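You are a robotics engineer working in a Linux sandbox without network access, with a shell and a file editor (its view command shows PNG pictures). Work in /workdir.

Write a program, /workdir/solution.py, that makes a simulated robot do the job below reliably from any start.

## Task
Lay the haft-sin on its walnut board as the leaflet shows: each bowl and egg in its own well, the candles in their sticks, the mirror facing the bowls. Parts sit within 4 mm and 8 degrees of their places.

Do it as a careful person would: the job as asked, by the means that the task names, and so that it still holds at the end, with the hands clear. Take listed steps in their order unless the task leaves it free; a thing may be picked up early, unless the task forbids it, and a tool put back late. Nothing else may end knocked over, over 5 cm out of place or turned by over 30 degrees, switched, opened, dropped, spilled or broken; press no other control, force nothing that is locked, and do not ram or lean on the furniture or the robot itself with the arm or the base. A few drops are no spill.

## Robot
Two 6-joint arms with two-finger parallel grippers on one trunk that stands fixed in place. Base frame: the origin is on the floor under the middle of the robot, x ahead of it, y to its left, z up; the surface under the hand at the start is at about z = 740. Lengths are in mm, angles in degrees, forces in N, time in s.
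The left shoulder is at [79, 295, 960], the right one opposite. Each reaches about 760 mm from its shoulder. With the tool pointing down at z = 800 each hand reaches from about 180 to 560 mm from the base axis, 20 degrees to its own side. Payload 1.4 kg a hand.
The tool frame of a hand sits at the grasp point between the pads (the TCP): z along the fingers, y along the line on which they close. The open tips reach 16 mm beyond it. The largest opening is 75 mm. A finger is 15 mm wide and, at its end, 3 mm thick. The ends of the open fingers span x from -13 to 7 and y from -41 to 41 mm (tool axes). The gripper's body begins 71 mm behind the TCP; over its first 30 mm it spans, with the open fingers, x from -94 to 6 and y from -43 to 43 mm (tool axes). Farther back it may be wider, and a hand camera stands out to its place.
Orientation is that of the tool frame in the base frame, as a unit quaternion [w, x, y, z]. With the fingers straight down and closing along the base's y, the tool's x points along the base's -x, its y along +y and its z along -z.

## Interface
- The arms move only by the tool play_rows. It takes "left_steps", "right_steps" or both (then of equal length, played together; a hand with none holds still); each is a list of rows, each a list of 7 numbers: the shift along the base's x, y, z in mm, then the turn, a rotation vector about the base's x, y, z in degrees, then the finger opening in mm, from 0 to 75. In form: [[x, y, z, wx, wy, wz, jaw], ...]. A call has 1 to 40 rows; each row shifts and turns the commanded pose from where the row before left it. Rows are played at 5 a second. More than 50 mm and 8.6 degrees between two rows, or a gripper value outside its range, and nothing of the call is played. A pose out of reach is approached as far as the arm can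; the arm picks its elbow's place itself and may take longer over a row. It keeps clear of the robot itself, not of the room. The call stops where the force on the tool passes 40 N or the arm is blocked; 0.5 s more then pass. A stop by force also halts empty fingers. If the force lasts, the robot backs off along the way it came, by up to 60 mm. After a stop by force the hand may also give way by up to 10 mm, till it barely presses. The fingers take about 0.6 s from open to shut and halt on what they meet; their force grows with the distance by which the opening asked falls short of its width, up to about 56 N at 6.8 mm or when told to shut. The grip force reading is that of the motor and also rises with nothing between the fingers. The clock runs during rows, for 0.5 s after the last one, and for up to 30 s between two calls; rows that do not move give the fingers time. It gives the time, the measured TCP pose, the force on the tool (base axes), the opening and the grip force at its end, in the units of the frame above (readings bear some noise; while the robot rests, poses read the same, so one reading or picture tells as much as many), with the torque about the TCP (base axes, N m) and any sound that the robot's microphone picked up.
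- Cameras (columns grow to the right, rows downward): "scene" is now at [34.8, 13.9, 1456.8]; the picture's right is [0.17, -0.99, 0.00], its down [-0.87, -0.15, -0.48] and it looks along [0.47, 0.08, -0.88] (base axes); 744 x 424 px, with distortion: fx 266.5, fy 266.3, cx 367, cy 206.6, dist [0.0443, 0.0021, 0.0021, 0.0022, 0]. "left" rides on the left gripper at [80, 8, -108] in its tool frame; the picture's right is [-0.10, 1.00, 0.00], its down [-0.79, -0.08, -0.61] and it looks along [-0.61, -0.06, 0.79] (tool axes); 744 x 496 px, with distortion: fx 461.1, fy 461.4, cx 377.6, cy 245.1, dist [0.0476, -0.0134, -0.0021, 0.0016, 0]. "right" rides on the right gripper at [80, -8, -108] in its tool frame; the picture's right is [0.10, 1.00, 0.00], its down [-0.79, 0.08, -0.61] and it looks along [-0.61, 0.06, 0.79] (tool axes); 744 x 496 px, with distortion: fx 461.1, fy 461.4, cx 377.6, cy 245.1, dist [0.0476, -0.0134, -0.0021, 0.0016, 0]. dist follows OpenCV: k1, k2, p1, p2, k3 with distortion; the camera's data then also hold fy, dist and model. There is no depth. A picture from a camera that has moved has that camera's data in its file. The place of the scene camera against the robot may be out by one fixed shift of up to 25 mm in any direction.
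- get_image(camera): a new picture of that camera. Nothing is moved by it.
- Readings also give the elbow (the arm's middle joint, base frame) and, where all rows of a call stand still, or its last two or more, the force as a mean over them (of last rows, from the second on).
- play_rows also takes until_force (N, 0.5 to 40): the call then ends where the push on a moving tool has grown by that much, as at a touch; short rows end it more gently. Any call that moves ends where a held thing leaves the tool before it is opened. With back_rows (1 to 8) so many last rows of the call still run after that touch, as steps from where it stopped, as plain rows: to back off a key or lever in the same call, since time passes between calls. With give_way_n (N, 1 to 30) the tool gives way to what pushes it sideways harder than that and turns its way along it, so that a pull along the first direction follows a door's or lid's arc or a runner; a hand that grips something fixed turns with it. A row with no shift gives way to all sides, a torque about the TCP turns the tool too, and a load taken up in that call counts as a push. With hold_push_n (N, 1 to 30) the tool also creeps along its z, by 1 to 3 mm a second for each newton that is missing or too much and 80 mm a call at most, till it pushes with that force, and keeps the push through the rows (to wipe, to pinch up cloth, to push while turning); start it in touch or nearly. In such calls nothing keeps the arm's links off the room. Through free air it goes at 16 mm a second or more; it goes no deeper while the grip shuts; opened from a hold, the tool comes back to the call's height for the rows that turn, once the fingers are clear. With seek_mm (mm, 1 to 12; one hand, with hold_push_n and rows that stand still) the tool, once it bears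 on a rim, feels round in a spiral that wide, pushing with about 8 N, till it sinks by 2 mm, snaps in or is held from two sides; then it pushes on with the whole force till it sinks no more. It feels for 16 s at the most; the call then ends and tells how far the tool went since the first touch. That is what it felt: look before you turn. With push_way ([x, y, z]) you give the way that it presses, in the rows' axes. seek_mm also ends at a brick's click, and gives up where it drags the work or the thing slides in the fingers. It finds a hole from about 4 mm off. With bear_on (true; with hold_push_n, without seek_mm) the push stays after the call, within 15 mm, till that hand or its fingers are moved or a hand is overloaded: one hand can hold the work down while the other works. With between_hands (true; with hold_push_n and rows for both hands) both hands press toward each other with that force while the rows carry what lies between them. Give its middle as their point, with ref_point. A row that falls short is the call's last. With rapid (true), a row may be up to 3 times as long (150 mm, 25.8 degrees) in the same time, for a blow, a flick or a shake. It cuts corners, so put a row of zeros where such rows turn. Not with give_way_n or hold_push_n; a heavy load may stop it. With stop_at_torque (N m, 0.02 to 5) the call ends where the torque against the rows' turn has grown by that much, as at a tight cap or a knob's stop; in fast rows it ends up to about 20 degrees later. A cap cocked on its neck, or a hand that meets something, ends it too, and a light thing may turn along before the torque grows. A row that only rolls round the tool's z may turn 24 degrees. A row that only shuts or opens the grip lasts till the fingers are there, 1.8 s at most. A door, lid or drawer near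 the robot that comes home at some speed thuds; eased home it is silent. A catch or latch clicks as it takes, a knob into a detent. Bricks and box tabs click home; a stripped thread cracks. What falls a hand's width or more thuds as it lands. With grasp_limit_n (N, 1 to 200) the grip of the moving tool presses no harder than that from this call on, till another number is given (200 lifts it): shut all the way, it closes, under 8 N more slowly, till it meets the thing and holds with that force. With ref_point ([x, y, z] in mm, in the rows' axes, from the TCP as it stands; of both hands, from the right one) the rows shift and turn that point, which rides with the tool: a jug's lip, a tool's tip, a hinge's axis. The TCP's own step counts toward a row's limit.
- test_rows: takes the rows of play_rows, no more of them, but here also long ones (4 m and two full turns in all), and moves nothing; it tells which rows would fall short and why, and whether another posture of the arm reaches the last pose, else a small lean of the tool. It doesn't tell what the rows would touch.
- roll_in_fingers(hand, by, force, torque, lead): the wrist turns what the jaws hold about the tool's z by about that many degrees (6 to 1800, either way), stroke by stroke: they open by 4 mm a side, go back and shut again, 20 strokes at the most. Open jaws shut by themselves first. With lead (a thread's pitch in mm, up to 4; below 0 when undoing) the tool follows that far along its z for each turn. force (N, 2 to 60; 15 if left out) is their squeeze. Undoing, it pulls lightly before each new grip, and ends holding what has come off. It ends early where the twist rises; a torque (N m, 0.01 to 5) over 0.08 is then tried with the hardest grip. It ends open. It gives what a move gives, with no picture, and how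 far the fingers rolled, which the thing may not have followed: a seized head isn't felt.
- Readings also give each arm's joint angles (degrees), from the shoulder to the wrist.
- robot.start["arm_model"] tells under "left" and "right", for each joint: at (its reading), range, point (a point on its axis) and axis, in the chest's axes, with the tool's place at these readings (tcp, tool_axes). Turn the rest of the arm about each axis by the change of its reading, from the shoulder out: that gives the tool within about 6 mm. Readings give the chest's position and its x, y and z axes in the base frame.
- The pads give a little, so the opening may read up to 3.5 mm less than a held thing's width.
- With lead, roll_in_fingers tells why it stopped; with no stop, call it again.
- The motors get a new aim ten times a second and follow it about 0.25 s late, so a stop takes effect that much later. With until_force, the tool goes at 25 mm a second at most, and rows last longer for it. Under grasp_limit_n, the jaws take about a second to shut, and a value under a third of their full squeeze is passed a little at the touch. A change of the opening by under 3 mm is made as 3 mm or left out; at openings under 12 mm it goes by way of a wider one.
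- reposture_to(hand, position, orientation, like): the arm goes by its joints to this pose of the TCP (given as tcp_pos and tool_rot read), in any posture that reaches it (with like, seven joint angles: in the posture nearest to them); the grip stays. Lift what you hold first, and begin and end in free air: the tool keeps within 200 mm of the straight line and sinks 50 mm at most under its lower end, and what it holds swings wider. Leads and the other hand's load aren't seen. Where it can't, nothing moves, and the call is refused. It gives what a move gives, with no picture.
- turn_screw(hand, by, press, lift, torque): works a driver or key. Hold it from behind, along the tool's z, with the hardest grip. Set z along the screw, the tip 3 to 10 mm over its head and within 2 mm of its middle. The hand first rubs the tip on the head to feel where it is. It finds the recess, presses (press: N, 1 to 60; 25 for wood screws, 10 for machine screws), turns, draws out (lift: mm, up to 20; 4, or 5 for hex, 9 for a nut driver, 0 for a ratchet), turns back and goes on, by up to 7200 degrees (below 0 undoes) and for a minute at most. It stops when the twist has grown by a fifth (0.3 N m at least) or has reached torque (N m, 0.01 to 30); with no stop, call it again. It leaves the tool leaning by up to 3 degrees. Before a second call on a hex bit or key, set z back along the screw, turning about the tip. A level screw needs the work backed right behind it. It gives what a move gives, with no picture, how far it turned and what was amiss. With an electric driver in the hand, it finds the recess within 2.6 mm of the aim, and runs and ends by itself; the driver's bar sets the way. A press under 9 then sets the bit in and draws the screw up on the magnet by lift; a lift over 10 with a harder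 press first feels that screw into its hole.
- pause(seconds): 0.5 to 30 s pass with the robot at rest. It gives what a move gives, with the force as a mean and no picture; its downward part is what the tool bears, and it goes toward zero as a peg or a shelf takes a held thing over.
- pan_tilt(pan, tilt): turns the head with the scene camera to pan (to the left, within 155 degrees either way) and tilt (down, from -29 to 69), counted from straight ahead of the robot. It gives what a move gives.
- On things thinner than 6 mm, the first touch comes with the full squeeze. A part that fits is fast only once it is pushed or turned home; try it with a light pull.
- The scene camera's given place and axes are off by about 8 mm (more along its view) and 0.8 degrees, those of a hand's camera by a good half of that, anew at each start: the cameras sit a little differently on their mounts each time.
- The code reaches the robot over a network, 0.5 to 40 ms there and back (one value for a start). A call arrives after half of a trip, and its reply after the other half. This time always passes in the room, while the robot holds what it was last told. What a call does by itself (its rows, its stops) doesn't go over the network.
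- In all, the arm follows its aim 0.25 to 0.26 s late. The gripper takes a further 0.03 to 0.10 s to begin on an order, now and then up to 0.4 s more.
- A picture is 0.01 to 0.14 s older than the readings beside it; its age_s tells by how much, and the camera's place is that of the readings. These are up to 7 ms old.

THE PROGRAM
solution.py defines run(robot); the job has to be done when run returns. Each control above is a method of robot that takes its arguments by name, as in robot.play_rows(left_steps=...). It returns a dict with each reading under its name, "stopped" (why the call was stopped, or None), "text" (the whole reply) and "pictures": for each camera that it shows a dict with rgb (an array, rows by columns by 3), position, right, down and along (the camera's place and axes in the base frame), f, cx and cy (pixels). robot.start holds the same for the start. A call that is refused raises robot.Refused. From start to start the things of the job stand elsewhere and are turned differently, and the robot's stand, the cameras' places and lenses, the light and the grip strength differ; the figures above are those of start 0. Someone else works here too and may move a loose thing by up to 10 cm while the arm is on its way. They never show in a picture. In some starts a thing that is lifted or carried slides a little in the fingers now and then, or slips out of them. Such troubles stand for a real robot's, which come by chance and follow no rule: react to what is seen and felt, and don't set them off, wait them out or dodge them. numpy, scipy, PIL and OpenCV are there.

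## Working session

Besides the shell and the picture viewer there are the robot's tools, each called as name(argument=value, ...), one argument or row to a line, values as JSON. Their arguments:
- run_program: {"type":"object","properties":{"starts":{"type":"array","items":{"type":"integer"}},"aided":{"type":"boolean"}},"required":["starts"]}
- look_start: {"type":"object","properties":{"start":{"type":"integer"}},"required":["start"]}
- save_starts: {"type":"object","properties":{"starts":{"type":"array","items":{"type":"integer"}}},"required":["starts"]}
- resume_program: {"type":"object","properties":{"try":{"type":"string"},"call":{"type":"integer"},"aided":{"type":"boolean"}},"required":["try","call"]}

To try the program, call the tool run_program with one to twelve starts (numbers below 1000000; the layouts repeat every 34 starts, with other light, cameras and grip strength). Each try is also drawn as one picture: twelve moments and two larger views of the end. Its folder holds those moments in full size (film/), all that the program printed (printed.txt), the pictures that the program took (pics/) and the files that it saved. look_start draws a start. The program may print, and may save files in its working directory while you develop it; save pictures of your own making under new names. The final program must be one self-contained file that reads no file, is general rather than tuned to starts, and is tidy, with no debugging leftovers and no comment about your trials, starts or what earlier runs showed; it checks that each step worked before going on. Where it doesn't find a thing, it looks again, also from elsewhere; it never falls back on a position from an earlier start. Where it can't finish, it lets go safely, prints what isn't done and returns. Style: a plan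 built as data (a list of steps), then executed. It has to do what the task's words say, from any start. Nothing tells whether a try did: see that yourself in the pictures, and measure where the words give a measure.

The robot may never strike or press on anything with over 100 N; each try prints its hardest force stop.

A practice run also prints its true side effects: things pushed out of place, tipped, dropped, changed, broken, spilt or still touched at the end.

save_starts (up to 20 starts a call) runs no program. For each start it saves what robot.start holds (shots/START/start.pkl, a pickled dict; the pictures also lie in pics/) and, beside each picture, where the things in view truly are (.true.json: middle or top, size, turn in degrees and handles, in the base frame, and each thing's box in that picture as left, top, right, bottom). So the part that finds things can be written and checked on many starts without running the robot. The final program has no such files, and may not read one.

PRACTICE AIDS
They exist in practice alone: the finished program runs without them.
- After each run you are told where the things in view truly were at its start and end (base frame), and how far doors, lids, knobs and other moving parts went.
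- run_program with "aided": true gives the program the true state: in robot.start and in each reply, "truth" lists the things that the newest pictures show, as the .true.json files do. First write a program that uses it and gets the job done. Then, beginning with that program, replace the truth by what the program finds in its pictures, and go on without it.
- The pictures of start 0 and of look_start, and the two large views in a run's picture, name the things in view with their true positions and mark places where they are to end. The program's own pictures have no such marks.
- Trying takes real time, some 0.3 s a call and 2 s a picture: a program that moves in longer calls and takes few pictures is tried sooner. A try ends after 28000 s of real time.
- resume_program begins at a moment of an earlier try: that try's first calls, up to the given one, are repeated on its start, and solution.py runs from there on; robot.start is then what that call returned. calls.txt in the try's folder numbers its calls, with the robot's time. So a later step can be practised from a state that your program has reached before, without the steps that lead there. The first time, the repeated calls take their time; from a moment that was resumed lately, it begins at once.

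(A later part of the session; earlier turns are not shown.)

```bash
cd /workdir; cat src/a_geometry.py src/b_arm.py
```

```text
from collections import Counter, namedtuple
from copy import copy
from functools import cached_property
from itertools import chain

import cv2
import numpy as np
from scipy.ndimage import gaussian_filter1d
from scipy.spatial import ConvexHull
from scipy.spatial.transform import Rotation

# ---------------------------------------------------------------- geometry

DEG = np.pi / 180
UP = np.array([0.0, 0.0, 1.0])
TABLE_Z, TRAY_Z, BOARD_Z = 740.0, 744.0, 762.0


class Trouble(Exception):
    """A step did not work as planned."""


class Stopped(Trouble):
    """The robot cut a move short."""


def norm(v, **kw):
    return np.linalg.norm(v, **kw)


def unit(v):
    return v / np.maximum(norm(v, axis=-1, keepdims=True), 1e-9)


def skew(v):
    return np.array([[0, -v[2], v[1]], [v[2], 0, -v[0]], [-v[1], v[0], 0.0]])


def turn(v):
    """Rotation matrix of a rotation vector (radians)."""
    angle, k = norm(v), skew(v)
    if angle < 1e-9:
        return np.eye(3) + k
    return np.eye(3) + np.sin(angle) / angle * k + (1 - np.cos(angle)) / angle ** 2 * k @ k


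def wrap(angle, period=2 * np.pi):
    return (angle + period / 2) % period - period / 2


class Pose:
    """A rigid placement: rotation R and position p."""

    def __init__(self, p=(0, 0, 0), R=None):
        self.p = np.array(p, float)
        self.R = np.eye(3) if R is None else np.array(R, float)

    @staticmethod
    def upright(p, yaw=0.0):
        return Pose(p, turn(UP * yaw))

    def __matmul__(self, other):
        return Pose(self.R @ other.p + self.p, self.R @ other.R)

    def __call__(self, points):
        return np.asarray(points, float) @ self.R.T + self.p

    def __sub__(self, other):
        """Shift and rotation vector that lead from other to self."""
        return np.r_[self.p - other.p, Rotation.from_matrix(self.R @ other.R.T).as_rotvec()]

    def inv(self):
        return Pose(-self.R.T @ self.p, self.R.T)

    def local(self, points):
        return (np.asarray(points, float) - self.p) @ self.R

    def moved(self, step):
        """Shifted by step[:3] and turned about its own origin by step[3:]."""
        return Pose(self.p + step[:3], turn(step[3:]) @ self.R if len(step) > 3 else self.R)

    def raised(self, height):
        return Pose(self.p + UP * height, self.R)

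    @property
    def yaw(self):
        return np.arctan2(self.R[1, 0], self.R[0, 0])

    @property
    def tilt(self):
        return np.arccos(np.clip(self.R[2, 2], -1, 1))


def tool_axes(pitch, heading):
    """Tool axes with level jaws; the fingers point down, swung by pitch toward heading."""
    pitch, heading = np.broadcast_arrays(pitch, heading)
    ahead = np.stack([np.cos(heading), np.sin(heading), 0 * heading], -1)
    s, c = np.sin(pitch)[..., None], np.cos(pitch)[..., None]
    x, z = -c * ahead - s * UP, s * ahead - c * UP
    return np.stack([x, np.cross(z, x), z], -1)


def spread(shift, angle):
    """Covariance of a pose that is uncertain by so many mm and degrees."""
    return np.diag(np.r_[np.ones(3) * shift, np.ones(3) * angle * DEG] ** 2)


# ---------------------------------------------------------------- the arms

# Joint ranges, cut short where the arm would stretch out straight or swing against the trunk.
JOINT_LOW = np.array([-148, -88, 30, -88, 2, -118]) * DEG
JOINT_HIGH = np.array([70, 118, 175, 88, 178, 118]) * DEG
UPPER_ARM, FOREARM, FOREARM_RISE, WRIST_LINK, HAND_LENGTH, HAND_OFFSET = 264, 245, 60, 74, 166.4, 44
# How far a joint's command must run ahead of it: for friction, for friction per N m of load, and for sag per N m.
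FRICTION_LEAD, LOAD_LEAD, SAG_LEAD = np.array([[0.45, 0.9, 1.0, 1.15, 1.0, 0.8], [0, .055, 0, 0, 0, 0], [0, -.035, -.04, 0, 0, 0]]) * DEG
OPEN = 75.0

# Unknowns of an arm's calibration, with their likely values and spreads.
ZERO, SAG, PLAY, CAMERA, MOUNT = slice(0, 6), slice(6, 12), slice(12, 18), slice(18, 24), slice(24, 30)
CAL_MEAN = np.r_[np.zeros(6), np.array([0, .05, .2, .2, .2, 0]) * DEG,
                 np.array([-.2, -.07, -.02, -.04, -.12, -.08]) * DEG, np.zeros(12)]
CAL_SPREAD = np.r_[np.full(6, 2.2 * DEG), np.array([.01, .06, .15, .3, .3, .01]) * DEG, np.full(6, .05 * DEG),
                   np.full(3, 5.0), np.full(3, .5 * DEG), [20, 20, 5], np.array([.4, .9, .5]) * DEG]


class Arm:
    """Kinematics, calibration and friction-compensated motion of one arm."""

    def __init__(self, robot, name):
        self.robot, self.name = robot, name
        self.side = g = 1 if name == "left" else -1
        start = robot.start
        self.root = np.round(np.add(start["chest position"], start["arm_model"][name]["point"][0] * np.array([1, 1, 0])))
        wrist = UPPER_ARM + FOREARM + WRIST_LINK
        self.points = self.root + np.array([[0, 0, 0], [20, 0, 0], [20, 0, UPPER_ARM],
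                                            [20 - FOREARM_RISE, 0, UPPER_ARM + FOREARM],
                                            [20 - FOREARM_RISE, 0, wrist], [20 - FOREARM_RISE, 0, wrist]])
        self.axes = np.array([[0, 0, -g], [0, 1, 0], [0, 1, 0], [0, 1, 0], [-g, 0, 0], [0, 1, 0]], float)
        self.tool = Pose(self.points[5] + [HAND_OFFSET, -g * HAND_LENGTH, 0], [[1, 0, 0], [0, 0, -g], [0, g, 0]])
        self.cal = CAL_MEAN.copy()
        self.cal_cov = np.diag(CAL_SPREAD ** 2)
        self.sightings = []
        self.drift = Pose()
        self.load = self.hold = self.load_width = None
        self.lean = np.zeros(6)
        self.extra_lead = np.zeros((2, 6))
        self.jaw = OPEN
        self.q = None
        self.read(start)
        self.command = self.q.copy()
        self.camera_design = self.chain(self.q)[0].inv() @ stated_pose(start["pictures"][name])

    def chain(self, q):
        """Tool pose, joint points and joint axes at these joint angles."""
        link, points, axes = Pose(), [], []
        for point, axis, angle in zip(self.points, self.axes, q):
            points.append(link(point))
            axes.append(link.R @ axis)
            rotation = turn(axis * angle)
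            link = link @ Pose(point - rotation @ point, rotation)
        return link @ self.tool, np.array(points), np.array(axes)

    def jacobian(self, q, point=None):
        tool, points, axes = self.chain(q)
        return np.r_[np.cross(axes, (tool.p if point is None else point) - points).T, axes.T]

    def link_angles(self, p, R):
        """Inverse kinematics for one or many tool poses; NaN where out of reach."""
        x, y, z = R[..., 0], R[..., 1], R[..., 2]
        w = p - HAND_LENGTH * z - HAND_OFFSET * x - self.root
        swing = np.arctan2(w[..., 1], w[..., 0])
        out = np.stack([np.cos(swing), np.sin(swing), 0 * swing], -1)
        pitch = np.arctan2((z * out).sum(-1), z[..., 2]) % (2 * np.pi)
        r = np.hypot(w[..., 0], w[..., 1]) - 20 - WRIST_LINK * np.sin(pitch)
        h = w[..., 2] - WRIST_LINK * np.cos(pitch)
        fore = np.hypot(FOREARM, FOREARM_RISE)
        c = (r * r + h * h - UPPER_ARM ** 2 - fore ** 2) / (2 * UPPER_ARM * fore)
        bend = np.arccos(np.where(np.abs(c) <= 1, c, np.nan))
        shoulder = np.arctan2(r, h) - np.arctan2(fore * np.sin(bend), UPPER_ARM + fore * c)
        elbow = bend + np.arctan2(FOREARM_RISE, FOREARM)
        across = np.arccos(np.clip(-self.side * (z * np.cross(UP, out)).sum(-1), -1, 1))
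        u = np.cos(pitch)[..., None] * out - np.sin(pitch)[..., None] * UP
        roll = np.arctan2(self.side * (u * y).sum(-1), (u * x).sum(-1))
        return np.stack([-self.side * swing, shoulder, elbow, pitch - shoulder - elbow, across, roll], -1)

    def weight_torques(self, q):
        """Rough torques of the arm's own weight on its joints (N m)."""
        s1, s2, s3 = np.moveaxis(np.sin(np.cumsum(q[..., 1:4], -1) - np.array([0, .24, 0])), -1, 0)
        wrist = 0.25 * s3 * (4 + 2.6 * np.sin(q[..., 4]))
        elbow = wrist + 5.1 * s2
        sideways = 0.63 * np.cos(q[..., 4]) * -np.cos(q[..., 1:4].sum(-1))
        return np.stack([0 * s1, elbow + 8.4 * s1, elbow, wrist, sideways, 0 * s1], -1)

    def link_errors(self, q, lean):
        return self.cal[ZERO] + self.cal[SAG] * self.weight_torques(q) + self.cal[PLAY] * lean

    @property
    def mount(self):
        rotation = turn(self.cal[MOUNT][3:])
        return self.drift @ Pose(self.root - rotation @ self.root + self.cal[MOUNT][:3], rotation)

    @property
    def camera_mount(self):
        return self.camera_design.moved(self.cal[CAMERA])

    def pose(self, q=None, lean=None):
        """Where the tool truly is at these motor angles."""
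        q = self.q if q is None else q
        return self.mount @ self.chain(q + self.link_errors(q, self.lean if lean is None else lean))[0]

    def camera(self, q, lean):
        """True pose of the hand camera and its derivative by the calibration."""
        mount = self.mount
        tool, points, axes = self.chain(q + self.link_errors(q, lean))
        tool, points, axes = mount @ tool, mount(points), axes @ mount.R.T
        camera = tool @ self.camera_mount
        joints = np.r_[np.cross(axes, camera.p - points).T, axes.T]
        by_mount = np.eye(6)
        by_mount[:3, 3:] = -skew(camera.p - self.root)
        return camera, np.c_[joints, joints * self.weight_torques(q), joints * lean,
                             np.kron(np.eye(2), tool.R), by_mount]

    def solve(self, p, R, lean=0.0):
        """Motor angles that truly bring the tool to one or many poses."""
        mount = self.mount
        links = self.link_angles(mount.local(p), mount.R.T @ R)
        return links - self.link_errors(links - self.cal[ZERO], lean)

    @staticmethod
    def room(q):
        """Least distance of the joints from their limits (degrees); negative where out of reach."""
        return np.nan_to_num(np.minimum(q - JOINT_LOW, JOINT_HIGH - q).min(-1) / DEG, nan=-99.0)

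    def read(self, reply):
        """Take in a reply: joint angles (refined by the tool's position), opening and force."""
        q = np.delete(reply[self.name + "_joint angles"], 2) * DEG
        slope = self.jacobian(q)[:3]
        miss = reply[self.name + "_tcp_pos"] - self.chain(q)[0].p
        q = q + slope.T @ np.linalg.solve(slope @ slope.T + np.eye(3) * (0.08 / (0.04 * DEG)) ** 2, miss)
        if self.q is not None:
            self.lean = np.clip(self.lean + (q - self.q) / (0.2 * DEG), -1, 1)
        self.q = q
        self.width = reply[self.name + "_gripper_width"]
        self.force = np.array(reply.get(self.name + "_mean force", reply[self.name + "_wrist_force"]))

    def lead(self, q, way):
        """How far the command must run ahead of each joint to move it that way against friction."""
        torques = self.weight_torques(q)
        half = np.maximum(FRICTION_LEAD + LOAD_LEAD * np.abs(torques) + self.extra_lead.mean(0), 0.2 * DEG)
        return SAG_LEAD * torques + (self.extra_lead[0] - self.extra_lead[1]) / 2 + way * half

    def play(self, commands, jaw=None, rest=1, **options):
        """Send joint commands, one a row, as the tool steps that bring them about."""
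        self.jaw = self.jaw if jaw is None else float(np.clip(jaw, 0, OPEN))
        rows, aims = [], []
        q, at = self.command, self.chain(self.command)[0]
        for goal in list(commands) + [commands[-1] if len(commands) else q] * rest:
            goal = np.clip(goal, JOINT_LOW - np.array([-1, -1, 5, -1, -1, -1]) * DEG, JOINT_HIGH - DEG)
            step = self.chain(goal)[0] - at
            count = int(max(norm(step[:3]) / 44, norm(step[3:]) / (7.5 * DEG))) + 1
            for aim in np.linspace(q, goal, count + 1)[1:]:
                pose = self.chain(aim)[0]
                step, at = pose - at, pose
                rows.append([float(v) for v in np.r_[step[:3], step[3:] / DEG, self.jaw]])
                aims.append(aim)
            q = goal
        for first in range(0, len(rows), 40):
            try:
                reply = self.robot.play_rows(**{self.name + "_steps": rows[first:first + 40]}, **options)
            except self.robot.Refused as refusal:
                raise Trouble(f"a move was refused: {refusal}")
            self.read(reply)
            self.command = aims[first:first + 40][-1]
            if reply["stopped"]:
                self.command = self.q.copy()
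                raise Stopped(f"the {self.name} arm was stopped: {reply['stopped']}")
        return reply

    def follow(self, path, stride=12.0, jaw=None, rest=1):
        """Move along motor angles by about `stride` mm a row (one value, or one for each point), easing in and out."""
        strides = np.broadcast_to(stride, len(path))
        path = np.array([self.q] + list(path))
        if not np.isfinite(path).all():
            raise Trouble("a pose is out of reach")
        tips = np.array([self.chain(q)[0].p for q in path])
        legs = np.maximum(norm(np.diff(tips, axis=0), axis=1), 200 * np.abs(np.diff(path, axis=0)).max(1)) + 1e-6
        along = np.r_[0, np.cumsum(legs)]
        marks = [0.0]
        while marks[-1] < along[-1]:
            ease = 3 + 0.6 * min(marks[-1] + 6, along[-1] - marks[-1])
            allowed = (strides + 0.35 * np.abs(along[1:] - marks[-1])).min()
            marks.append(min(along[-1], marks[-1] + min(allowed, ease)))
        stops = np.array([np.interp(marks, along, column) for column in path.T]).T
        commands, held, way = [], self.q, np.zeros(6)
        for q in stops[1:]:
            moving = np.abs(q - held) > 0.06 * DEG
            way, held = np.where(moving, np.sign(q - held), way), np.where(moving, q, held)
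            commands.append(q + self.lead(q, way))
        before = self.q
        reply = self.play(commands, jaw, rest)
        self.learn_friction(before, way, 0.3)
        return reply

    def learn_friction(self, before, way, gain):
        """Joints that have just slid show how much lead they need."""
        slid = (self.q - before) * way > 0.2 * DEG
        miss = np.clip((self.command - self.q - self.lead(self.q, way)) * way, -DEG, DEG) * gain
        self.extra_lead += miss * slid * np.array([way > 0, way < 0])
        self.extra_lead = np.clip(self.extra_lead, -DEG, DEG)

    def nudge(self, change, learn=0.3):
        """Move the joints by small angles. A joint that rests is first brought near to sliding; one not needed is eased."""
        way = np.sign(change) * (np.abs(change) > 0.05 * DEG)
        ahead, middle = self.command - self.q, self.lead(self.q, 0)
        taut = way * np.maximum(ahead * way, (middle + 0.8 * (self.lead(self.q, way) - middle)) * way)
        aim = self.q + np.where(way == 0, middle + 0.75 * (ahead - middle), taut + change)
        before = self.q
        self.play(np.linspace(self.command, aim, 2 + int(np.abs(aim - self.command).max() / (0.8 * DEG)))[1:])
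        self.learn_friction(before, way, learn)

    def correction(self, miss, point, weights):
        """Joint changes that shift a carried point and turn the tool by `miss`, as weighted by a matrix."""
        slope = weights @ self.jacobian(self.q + self.cal[ZERO], self.mount.local(point))
        effort = np.diag(np.array([30, 60, 50, 25, 15, 3.0]) ** 2)
        change = np.linalg.solve(slope.T @ slope + effort, slope.T @ weights @ miss)
        return change - self.cal[PLAY] * (np.clip(self.lean + change / (0.2 * DEG), -1, 1) - self.lean)

    def settle(self, goal, weights, tolerance, frame=Pose(), tries=10):
        """Close the loop on the joint readings until a frame that the tool carries is at the goal; gives the error left."""
        for attempt in range(tries + 1):
            now = self.pose() @ frame
            error = norm(weights @ (goal - now))
            if error < tolerance * (1 + attempt / tries) or attempt == tries:
                return error
            self.nudge(self.correction(goal - now, now.p, weights))

    def holding(self):
        return self.load is not None and abs(self.width - self.load_width) < 5

    def load_pose(self):
        return self.pose() @ self.hold

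    def shoulder_arc(self, point):
        """How a carried point shifts and turns for each mm that the shoulder alone lifts it, and the shoulder's angle for that."""
        arc = self.jacobian(self.q + self.cal[ZERO], self.mount.local(point))[:, 1]
        return arc / arc[2], 1 / arc[2]

    def strain(self):
        """How far (mm) the command lies below the tool, beyond what friction explains."""
        ahead = self.command - self.q
        return -self.jacobian(self.q)[2] @ (ahead - np.clip(ahead, self.lead(self.q, -1), self.lead(self.q, 1)))

    def set_jaw(self, opening, **options):
        """Open or shut the fingers while the joints rest."""
        self.play(np.linspace(self.command, self.q + self.lead(self.q, 0), 3)[1:])
        self.play([], opening, 3, **options)

    def climb(self, pose, level):
        """Motor angles from a pose up to a level, drawing in toward the shoulder where the reach runs out."""
        path, p = [self.solve(pose.p, pose.R)], pose.p
        inward = unit((self.root - p) * [1, 1, 0])
        for z in np.linspace(p[2], level, int((level - p[2]) / 15) + 2)[1:]:
            options = np.r_[p[:2], z] + np.r_[0:40:4, -4:-20:-4][:, None] * inward
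            angles = self.solve(options, np.tile(pose.R, (len(options), 1, 1)))
            good = np.nonzero(self.room(angles) > min(4, self.room(path[0]) - 0.5))[0]
            if not len(good):
                break
            p = options[good[0]]
            path.append(angles[good[0]])
        return path

    def bearing(self, point):
        return np.arctan2(point[1] - self.root[1], point[0] - self.root[0])

    def line(self, goal, start=None):
        """Motor angles along a straight line of the tool."""
        start = start or self.pose()
        step = goal - start
        count = int(max(norm(step[:3]) / 12, norm(step[3:]) / (4 * DEG))) + 1
        poses = [start.moved(step * k / count) for k in range(1, count + 1)]
        return self.solve(np.array([t.p for t in poses]), np.array([t.R for t in poses]), self.lean)


def stated_pose(picture):
    u, _, v = np.linalg.svd(np.array([picture["right"], picture["down"], picture["along"]]).T)
    return Pose(picture["position"], u @ v)
```

```bash
cd /workdir; cat src/c_view.py src/d_shapes.py
```

```text
# ---------------------------------------------------------------- pictures

MARGIN = 70


class View:
    """One picture with its lens, the camera's pose and, for a hand's camera, the fingers' frames as it sees them."""

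    def __init__(self, picture, pose, fingers=()):
        self.rgb = np.asarray(picture["rgb"])
        self.height, self.width = self.rgb.shape[:2]
        self.focal = np.array([picture["f"], picture.get("fy", picture["f"])])
        self.centre = np.array([picture["cx"], picture["cy"]])
        self.dist = picture.get("dist", np.zeros(5))
        self.pose, self.fingers, self.on_board = pose, fingers, False
        self.colours = cv2.GaussianBlur(self.rgb.astype(np.float32), (0, 0), 0.6)
        self.log = np.log(self.colours + 25)

    @cached_property
    def edge_maps(self):
        """How clearly an edge passes each pixel, for eight ways of its normal; padded by MARGIN."""
        smooth = cv2.GaussianBlur(self.colours, (0, 0), 0.8)
        gx, gy = (cv2.Sobel(smooth, cv2.CV_32F, *d) / 8 for d in ((1, 0), (0, 1)))
        xx, xy, yy = (cv2.GaussianBlur((a * b).sum(-1), (0, 0), 0.8) for a, b in ((gx, gx), (gx, gy), (gy, gy)))
        maps = [np.maximum((xx - yy) * np.cos(a) + 2 * xy * np.sin(a), 0) ** 2 / (xx + yy + 40) ** 2
                for a in np.arange(8, dtype=np.float32) * np.pi / 4]
        return np.pad([cv2.dilate(m, None) for m in maps], ((0, 0), (MARGIN, MARGIN), (MARGIN, MARGIN)))

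    @cached_property
    def finger_mask(self):
        return self.cover([], 3)

    def edge_strength(self, uv, normal):
        """How clearly an edge with this normal passes each of these pixels."""
        ways = np.round(np.arctan2(normal[:, 1], normal[:, 0]) / np.pi * 8).astype(int) % 8
        u, v = np.moveaxis(np.clip(np.round(uv).astype(int), -1, [self.width, self.height]) + MARGIN, -1, 0)
        return self.edge_maps[ways, v, u]

    def hides(self, points, things):
        """Which points lie behind the fingers or behind one of these things."""
        blocked, eye = np.zeros(len(points), bool), self.pose.p
        solids = [(self.pose @ frame, FINGER) for frame in self.fingers]
        for thing in things:
            middle = thing.pose([0, 0, thing.shape.height / 2]) - eye
            aside = norm(np.cross(unit(points - eye), middle), axis=1)
            if (aside < 3 + np.hypot(thing.shape.height / 2, thing.shape.radius)).any():
                solids.append((thing.pose, thing.shape.pieces))
        for frame, pieces in solids:
            for piece in pieces:
                blocked |= piece.blocks(frame.local(eye), frame.local(points), 1.0)
        return blocked

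    def pixels(self, local):
        """Pixels of points given in the camera's frame."""
        depth = np.maximum(local[..., 2], 5.0)
        x, y = np.clip(local[..., 0] / depth, -1.8, 1.8), np.clip(local[..., 1] / depth, -1.8, 1.8)
        k1, k2, p1, p2, k3 = self.dist
        r2 = x * x + y * y
        radial = 1 + r2 * (k1 + np.minimum(r2, 2) * (k2 + r2 * k3))
        return np.stack([x * radial + 2 * p1 * x * y + p2 * (r2 + 2 * x * x),
                         y * radial + p1 * (r2 + 2 * y * y) + 2 * p2 * x * y], -1) * self.focal + self.centre

    def project(self, points):
        return self.pixels(self.pose.local(points))

    def inside(self, uv, border=5):
        return ((uv >= border) & (uv < np.array([self.width, self.height]) - 1 - border)).all(-1)

    def at(self, image, uv):
        """Nearest-pixel values."""
        return image[np.clip(np.round(uv[..., 1]).astype(int), 0, self.height - 1),
                     np.clip(np.round(uv[..., 0]).astype(int), 0, self.width - 1)]

    def cover(self, things, grow):
        """Mask of the pixels that the fingers and these things take up."""
        mask = np.zeros((self.height, self.width), np.uint8)
        hulls = [frame(piece.points) for frame in self.fingers for piece in FINGER]
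        hulls += [np.vstack([frame(FINGER[-1].points[FINGER[-1].points[:, 2] < -45]) for frame in self.fingers])] if hulls else []
        hulls += [self.pose.local(thing.pose(piece.points)) for thing in things for piece in thing.shape.pieces]
        for hull in hulls:
            if (hull[:, 2] > 10).sum() > 2:
                uv = np.round(self.pixels(hull[hull[:, 2] > 10])).astype(np.int32)
                cv2.fillConvexPoly(mask, cv2.convexHull(uv), 1)
        return cv2.dilate(mask, np.ones((2 * grow + 1, 2 * grow + 1), np.uint8))

    def edge_marks(self, frame, points, tangents, outward):
        """Pixels and outward normals of contour points of a frame given relative to the camera."""
        local = frame(points)
        uv = self.pixels(local)
        along = self.pixels(local + 0.1 * tangents @ frame.R.T) - uv
        normal = unit(np.stack([along[:, 1], -along[:, 0]], -1))
        away = ((self.pixels(local + 0.1 * outward @ frame.R.T) - uv) * normal).sum(1)
        return uv, normal * np.where(away < 0, -1, 1)[:, None]

    def profiles(self, image, uv, normal, offsets):
        """Values of an image across the contour, averaged a little along it."""
        side = np.stack([normal[:, 1], -normal[:, 0]], -1)[:, None]
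        grid = uv[:, None] + offsets[None, :, None] * normal[:, None]
        maps = [(grid + k * side).astype(np.float32) for k in (-1, 0, 1)]
        return sum(cv2.remap(image, m, None, cv2.INTER_LINEAR, borderMode=cv2.BORDER_REPLICATE) for m in maps) / 3


def square(reach):
    """All whole pixel shifts up to this reach, row by row."""
    return np.moveaxis(np.mgrid[-reach:reach + 1, -reach:reach + 1][::-1], 0, -1).reshape(-1, 2)


def peaks(response, offsets):
    """Strongest local maximum of each row: its offset and its height."""
    inner = response[:, 1:-1]
    inner = np.where((inner >= response[:, :-2]) & (inner >= response[:, 2:]), inner, -1e9)
    rows, best = np.arange(len(response)), inner.argmax(1) + 1
    a, b, c = response[rows, best - 1], response[rows, best], response[rows, best + 1]
    shift = np.clip(0.5 * (a - c) / np.minimum(a - 2 * b + c, -1e-9), -1, 1)
    return offsets[best] + shift * (offsets[1] - offsets[0]), inner.max(1)


def adjust(pose, misses, prior, prior_cov, noise, width):
    """Robust Gauss-Newton fit of a pose to pixel misses, held by a prior. Also gives the data's information."""
    stiffness = np.linalg.inv(prior_cov)
    probes = np.diag([.01, .01, .01, 1e-4, 1e-4, 1e-4])
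    for scale in (4 * width, 2 * width, width, width, width):
        miss = misses(pose)
        slope = np.array([(misses(pose.moved(d)) - miss) / d.sum() for d in probes]).T
        weighted = slope.T / (1 + (miss / scale) ** 2) / noise ** 2
        information = weighted @ slope
        pose = pose.moved(-np.linalg.solve(information + stiffness, weighted @ miss + stiffness @ (pose - prior)))
    return pose, information


# ---------------------------------------------------------------- the board

# Board frame: origin in the middle of its top, x toward the mirror, y to the left.
BOARD_HALF = np.array([115.0, 170.0])
BOWLS = ["garlic", "sumac", "coins", "senjed", "apple", "sprouts", "samanu"]
WELLS = {"garlic": (-72, 120), "sumac": (-72, 40), "coins": (-72, -40), "senjed": (-72, -120),
         "apple": (4, 80), "sprouts": (4, 0), "samanu": (4, -80), "pink egg": (4, 143), "yellow egg": (4, -143),
         "left stick": (78, 112), "right stick": (78, -112)}


RING, LABEL, SEAM, RIM = range(4)


def board_marks():
    """Contour points on the brass rings, labels, seams and rim: point, tangent, bright-to-dark way, type, group."""
    def line(centre, way, half, kind, spacing=5):
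        tangent = np.cross(UP, way)
        points = centre + np.linspace(-half, half, int(2 * half / spacing) + 1)[:, None] * tangent
        return np.c_[points, np.tile(np.r_[tangent, way, kind], (len(points), 1))]

    groups, (ahead, left, _) = [], np.eye(3)
    angle = np.arange(40) * np.pi / 20
    radial = np.c_[np.cos(angle), np.sin(angle), 0 * angle]
    for name, (x, y) in WELLS.items():
        radius = 13.9 if "egg" in name else 21.37 if "stick" in name else 17.87
        groups.append(np.c_[[x, y, 0.45] + radius * radial, np.cross(UP, radial), radial, np.full(40, RING)])
        if name in BOWLS:
            groups.append(np.vstack([line([x - 32.05, y, 0] + sign * way * size, sign * way, half, LABEL, spacing)
                                     for way, size, half, spacing in ((ahead, 5.8, 25, 5), (left, 28.27, 3, 2))
                                     for sign in (1, -1)]))
    rest = [line([45, 0, -0.25], ahead, 165, SEAM), line([99, 0, 0], -ahead, 25, LABEL, 3)]
    for sign in (1, -1):
        rest += [line([x, sign * 28.5, -0.25], left, 6, SEAM, 1.5) for x in (55, 107)]
        rest += [line([-35, sign * 140, -0.25], ahead, 25, SEAM), line([-35, sign * 40, -0.25], ahead, 7, SEAM)]
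        rest += [line(sign * ahead * 115, -sign * ahead, 165, RIM, 6), line(sign * left * 170, -sign * left, 110, RIM, 6)]
    groups.append(np.vstack(rest))
    marks = np.vstack(groups)
    return (*np.split(marks[:, :9], 3, axis=1), marks[:, 9], np.concatenate([[k] * len(g) for k, g in enumerate(groups)]))


MARKS = board_marks()


def match_board(view, camera, hidden, reach):
    """Match each ring and label within `reach` pixels: their middles on the board and in the picture."""
    points, tangents, darker, kinds, group = MARKS
    smooth = cv2.GaussianBlur(view.log[..., 1], (0, 0), 1.5)
    gx, gy = (cv2.Sobel(smooth, cv2.CV_32F, *d) / 8 for d in ((1, 0), (0, 1)))
    maps = [gx, gy] + [cv2.Sobel(g, cv2.CV_32F, *d) / 8 for g, d in ((gx, (1, 0)), (gx, (0, 1)), (gy, (0, 1)))]
    pad = reach + 31
    maps = np.pad(np.stack(maps, -1) * (1 - hidden)[..., None], ((pad, pad), (pad, pad), (0, 0)))
    uv, normal = view.edge_marks(camera.inv(), points, tangents, darker)
    near, scores = view.inside(uv, -30), {}
    for k in range(group.max()):
        members = np.nonzero((group == k) & near)[0]
        if len(members) > 12:
            scores[k] = 0
            for i in members:
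                (u, v), (x, y) = np.round(uv[i]).astype(int) + pad, normal[i]
                kernel = [0, 0, -50 * x * x, -100 * x * y, -50 * y * y] if kinds[i] == RING else [-10 * x, -10 * y, 0, 0, 0]
                window = maps[v - reach:v + reach + 1, u - reach:u + reach + 1]
                scores[k] = scores[k] + np.clip(window @ np.float32(kernel), -0.3, 1) / (group == k).sum()
    middles, found = [], []
    if scores:
        total = cv2.GaussianBlur(sum(cv2.dilate(s, np.ones((13, 13))) for s in scores.values()), (0, 0), 3)
        shifts = square(reach)
        agreement = np.exp(-((shifts - shifts[total.argmax()]) ** 2).sum(1) / 650)
        for k, score in scores.items():
            best = (score.ravel() * agreement).argmax()
            if score.ravel()[best] > 0.3:
                middles.append(points[group == k].mean(0))
                found.append(view.pixels(camera.local(middles[-1])) + shifts[best])
    return np.array(middles), np.array(found)


def track_board(view, prior, prior_cov, hidden, rough=False):
    """The camera's pose in the board's frame, its information and the number of marks that fit; None if too few do."""
    points, tangents, darker, kinds, _ = MARKS
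    camera = prior
    for reach in (50, 14) if rough else ():
        middles, found = match_board(view, camera, hidden, reach)
        if len(middles) < 3:
            return None
        camera, _ = adjust(camera, lambda c: (view.pixels(c.local(middles)) - found).ravel(), prior, prior_cov, 2, 2)
    side_shows = (kinds == RIM) & (((camera.p - points) * darker).sum(1) < 0)
    darker = np.where(side_shows[:, None], -darker, darker)
    green = np.ascontiguousarray(view.log[..., 1])
    for reach in (6, 3, 2) if rough else (14, 7, 3, 2):
        uv, normal = view.edge_marks(camera.inv(), points, tangents, darker)
        offsets = np.arange(-reach - 5, reach + 5.1, 0.5)
        profile = view.profiles(green, uv, normal, offsets)
        ridge, step = -200 * gaussian_filter1d(profile, 2.4, order=2), -33 * gaussian_filter1d(profile, 1.6, order=1)
        response = np.choose(kinds.astype(int)[:, None], [ridge, step, -1.5 * (ridge + np.abs(step)), step])
        shift, strength = peaks(response[:, 9:-9], offsets[9:-9])
        visible = view.inside(uv, 4) & (view.at(hidden, uv) == 0)
        good = visible & (strength > 0.6)
        if good.sum() < 20:
            return None
        found = (uv + normal * shift[:, None])[good]

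        def misses(c):
            return ((view.pixels(c.local(points[good])) - found) * normal[good]).sum(1)

        camera, information = adjust(camera, misses, prior, prior_cov, 1.0, max(0.5, reach / 5))
    fitting = (np.abs(misses(camera)) < 0.8).sum()
    return (camera, information, fitting) if fitting > max(20, 0.4 * visible.sum()) else None


def search_board(view, around, span, hidden):
    """The board's pose within `span` mm of a point, from its pattern of labels and wells, and how well that matches."""
    grain, best = 3.0, (-1, None)
    offsets = np.arange(-span - 180, span + 181, grain)
    grid = np.stack([*np.meshgrid(offsets, offsets, indexing="ij"), np.zeros((len(offsets),) * 2)], -1)
    x, y = np.meshgrid(np.arange(-123, 124, grain), np.arange(-177, 178, grain), indexing="ij")
    pattern = 0.4 * ((np.abs(x) > BOARD_HALF[0]) | (np.abs(y) > BOARD_HALF[1])) * (x > -100)
    for name, (a, b) in WELLS.items():
        pattern = pattern + ((np.abs(x - a + 32) < 6) & (np.abs(y - b) < 28)) * (name in BOWLS)
    pattern = cv2.GaussianBlur(pattern.astype(np.float32), (0, 0), 1.0)
    light = cv2.GaussianBlur(view.log[..., 1], (0, 0), 1.0)
    for yaw in np.arange(-24, 25, 2) * DEG:
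        frame = Pose.upright([*around[:2], BOARD_Z], yaw)
        uv = view.project(frame(grid)).astype(np.float32)
        top, shown = cv2.remap(light, uv, None, cv2.INTER_LINEAR), np.float32(view.inside(uv) & (view.at(hidden, uv) == 0))
        detail = (top - cv2.blur(top * shown, (13, 13)) / (cv2.blur(shown, (13, 13)) + 1e-3)) * shown
        match = cv2.matchTemplate(np.clip(detail, -0.4, 0.8), pattern - cv2.blur(pattern, (13, 13)), cv2.TM_CCOEFF_NORMED)
        i, j = np.unravel_index(match.argmax(), match.shape)
        if match[i, j] > best[0]:
            best = (match[i, j], frame @ Pose((offsets[i] - x[0, 0], offsets[j] - y[0, 0], 0)))
    return best[::-1]


def calibrate(arm):
    """Fit the arm's calibration to the sightings (motor angles, lean, camera pose, covariance) of its camera."""
    sightings = arm.sightings
    for _ in range(3 if len(sightings) < 12 else 1):
        information = np.diag(CAL_SPREAD ** -2.0)
        pull = information @ (CAL_MEAN - arm.cal)
        for q, lean, seen, cov in sightings:
            camera, slope = arm.camera(q, lean)
            miss, weight = seen - camera, np.linalg.inv(cov + spread(0.35, 0.08))
            if len(sightings) >= 12:
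                weight = weight / (1 + miss @ weight @ miss / 30)
            information = information + slope.T @ weight @ slope
            pull = pull + slope.T @ weight @ miss
        arm.cal_cov = np.linalg.inv(information)
        arm.cal = arm.cal + arm.cal_cov @ pull


# ---------------------------------------------------------------- shapes

class Piece:
    """A convex solid; `sharp` if its outline is known well enough to be fitted to pictures."""

    def __init__(self, points, sharp=True):
        self.hull = ConvexHull(points)
        self.points, self.sharp = self.hull.points[self.hull.vertices], sharp
        self.planes = np.unique(np.round(self.hull.equations, 4), axis=0)

    def distance(self, points):
        """Distance of points from the solid, a little short near its edges; negative inside."""
        return (points @ self.planes[:, :3].T + self.planes[:, 3]).max(-1)

    def blocks(self, eye, points, grow):
        """Whether the solid lies between the eye and each point."""
        start = self.planes[:, :3] @ eye + self.planes[:, 3] - grow
        rate = (points - eye) @ self.planes[:, :3].T
        crossing = -start / np.where(np.abs(rate) < 1e-9, 1e-9, rate)
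        enter, leave = np.where(rate < 0, crossing, 0).max(1), np.where(rate < 0, 1, crossing).min(1)
        return enter < np.minimum(leave, 1)

    def edges(self):
        """Rows of point, tangent and both faces' normals along the solid's edges."""
        normals, rows = self.hull.equations[:, :3], []
        for face, neighbours in enumerate(self.hull.neighbors):
            for corner, other in enumerate(neighbours):
                if other > face and normals[face] @ normals[other] < 0.9999:
                    a, b = self.hull.points[np.delete(self.hull.simplices[face], corner)]
                    rows += [np.r_[p, unit(b - a), normals[face], normals[other]] for p in stitches(a, b)]
        return np.array(rows)

    def skin(self, spacing):
        """Points spread over the surface."""
        mix = np.array([(i, j, 12 - i - j) for i in range(13) for j in range(13 - i)]) / 12
        points = np.vstack([self.points, (mix @ self.hull.points[self.hull.simplices]).reshape(-1, 3)])
        return points[np.unique(np.round(points / spacing), axis=0, return_index=True)[1]]


def stitches(a, b):
    count = int(norm(b - a) / 2) + 1
    return a + (b - a) * (np.arange(count)[:, None] + 0.5) / count


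def ring(radius, z, count=40):
    angle = np.arange(count) * 2 * np.pi / count
    return np.c_[radius * np.cos(angle), radius * np.sin(angle), np.full(count, z)]


def lathe(*profile, sharp=True):
    return Piece(np.vstack([ring(r, z, 40 if sharp else 16) for r, z in profile]), sharp)


def box(xs, ys, zs):
    return Piece([(x, y, z) for x in xs for y in ys for z in zs])


def arch(x, half, bottom, top):
    angle = np.linspace(0, np.pi, 21)
    outline = np.r_[[[half, bottom]], np.c_[half * np.cos(angle), 79 + (top - 79) * np.sin(angle)], [[-half, bottom]]]
    return np.c_[np.full(len(outline), x), outline]


class Shape:
    """Convex pieces and lines drawn on them; the origin is in the middle of the underside."""

    def __init__(self, pieces, lines=()):
        self.pieces = pieces
        self.points = np.vstack([piece.points for piece in pieces])
        self.height, self.radius = self.points[:, 2].max(), norm(self.points[:, :2], axis=1).max()
        self.skin = np.vstack([piece.skin(7) for piece in pieces])
        rows = []
        for piece in pieces:
            if piece.sharp:
                edges = piece.edges()
                gaps = [other.distance(edges[:, :3]) for other in pieces if other is not piece]
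                rows.append(edges[np.min(gaps + [np.ones(len(edges))], axis=0) > 0.3])
        for loop, normal in lines:
            rows += [np.r_[p, unit(b - a), normal, 0, 0, 0] for a, b in zip(loop, np.roll(loop, 1, 0)) for p in stitches(a, b)]
        self.edges = np.vstack(rows)
        ways = np.vstack([ring(np.cos(a), np.sin(a), 12) for a in np.arange(-2, 3) * 0.7])
        self.envelope = Piece(self.points[(ways @ self.points.T).argmax(1)])

    def contour(self, eye):
        """Points and tangents of the outlines and creases seen from the eye (in the shape's frame)."""
        points, tangents, first, second = np.split(self.edges, 4, axis=1)
        sight = unit(eye - points)
        a, b = (first * sight).sum(1), (second * sight).sum(1)
        crease = ((first * second).sum(1) < 0.3) & (np.minimum(a, b) >= 0) & (np.maximum(a, b) > 0.2)
        chosen = np.nonzero((a * b < 0) | crease)[0]
        for piece in self.pieces:
            chosen = chosen[~piece.blocks(eye, points[chosen], -0.25)]
        return points[chosen], tangents[chosen]


def bowl(*contents):
    return Shape([lathe((16.5, 0), (16.5, 8)), lathe((16.5, 8), (26.9, 19), (27, 34.2)), lathe(*contents, sharp=False)],
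                 [(ring(25, 34.2), UP)])


EGG = Shape([lathe((12.5, 0), (12.5, 8.6), (5, 13.6)),
             lathe(*[(19.5 * np.sin(a) * (1 + 0.1 * np.cos(a)), 39.4 - 25.6 * np.cos(a)) for a in np.linspace(0.15, 3, 14)])])
SHAPES = {
    "garlic": bowl((21, 34), (19, 46), (3, 57)), "apple": bowl((21, 34), (22, 48), (15, 63), (2, 70)),
    "sprouts": bowl((22, 34), (24, 60)), "senjed": bowl((24, 34), (20, 44), (8, 49)),
    "coins": bowl((23, 34), (21, 40), (12, 45)), "sumac": bowl((23, 34), (8, 41)), "samanu": bowl((23, 34), (10, 37)),
    "pink egg": EGG, "yellow egg": EGG,
    "stick": Shape([lathe((20, 0), (20, 7), (5, 19)), lathe((5, 19), (8, 31), (5, 44), sharp=False),
                    lathe((5, 42), (13.3, 46), (13.3, 68))], [(ring(10, 68), UP)]),
    "candle": Shape([lathe((8, 0), (8, 78), (3, 85)), lathe((1, 85), (1, 92), sharp=False)]),
    "foot": Shape([box((-16, 16), (-27.5, 27.5), (0, 7)), box((-11.8, 11.8), (-24.8, 24.8), (7, 23.5))],
                  [(np.array([(-4.6, -15.7, 23.5), (-4.6, 15.7, 23.5), (4.6, 15.7, 23.5), (4.6, -15.7, 23.5)]), UP)]),
    "mirror": Shape([box((-3, 3), (-14.8, 14.8), (0, 17)), Piece(np.r_[arch(-4, 28.6, 17, 114), arch(4, 28.6, 17, 114)])],
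                    [(arch(-4, 24.1, 21, 108), (-1, 0, 0))]),
    "board": Shape([box(BOARD_HALF[0] * np.array([-1, 1]), BOARD_HALF[1] * np.array([-1, 1]), (-22, -1.6))]),
    "candle holder": Shape([lathe((16, 0), (16, 16))]),
    "mirror holder": Shape([box((-12, 12), (-25, 25), (0, 17))]),
}

# The hand in its tool frame. A finger's pad lies in the plane y = 0; rows are z, x from, x to, thickness.
FINGER = [Piece([(x, y, z) for z, back, front, thick in rows for x in (back, front) for y in (0, thick)])
          for rows in (((17, -11, 4, 3), (0, -21, 5, 6), (-20, -35, 5, 11)),
                       ((-20, -35, 5, 11), (-38, -58, 6, 21)), ((-38, -58, 6, 21), (-50, -97, 6, 30), (-67, -100, 6, 30)))]
HAND = [box((-97, 6), (-56, 56), (-105, -62)), Piece(np.r_[ring(34, -85, 12), ring(34, -205, 12)] + [-44, 0, 0]),
        box((-145, -44), (-36, 36), (-205, -133)), box((-15, 80), (-16, 16), (-128, -112)), box((66, 102), (-27, 27), (-135, -99))]
FINGER_POINTS = np.vstack([piece.points for piece in FINGER])
HAND_POINTS = np.vstack([piece.skin(30) for piece in HAND])


def hand_distance(tool, opening, points):
    """Least distance (up to 40 mm) of the hand from these points."""
    local = tool.local(points)
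    local = local[(np.abs(local - [-20, 0, -94]) < [165, 110, 150]).all(1)]
    folded = np.c_[local[:, 0], np.abs(local[:, 1]) - opening / 2, local[:, 2]]
    return min([piece.distance(local).min(initial=40) for piece in HAND] + [piece.distance(folded).min(initial=40) for piece in FINGER])


def finger_frames(tool, width):
    """Frames of both fingers; one is mirrored."""
    return [tool @ Pose((0, side * width / 2, 0), np.diag([1, side, 1])) for side in (1, -1)]
```

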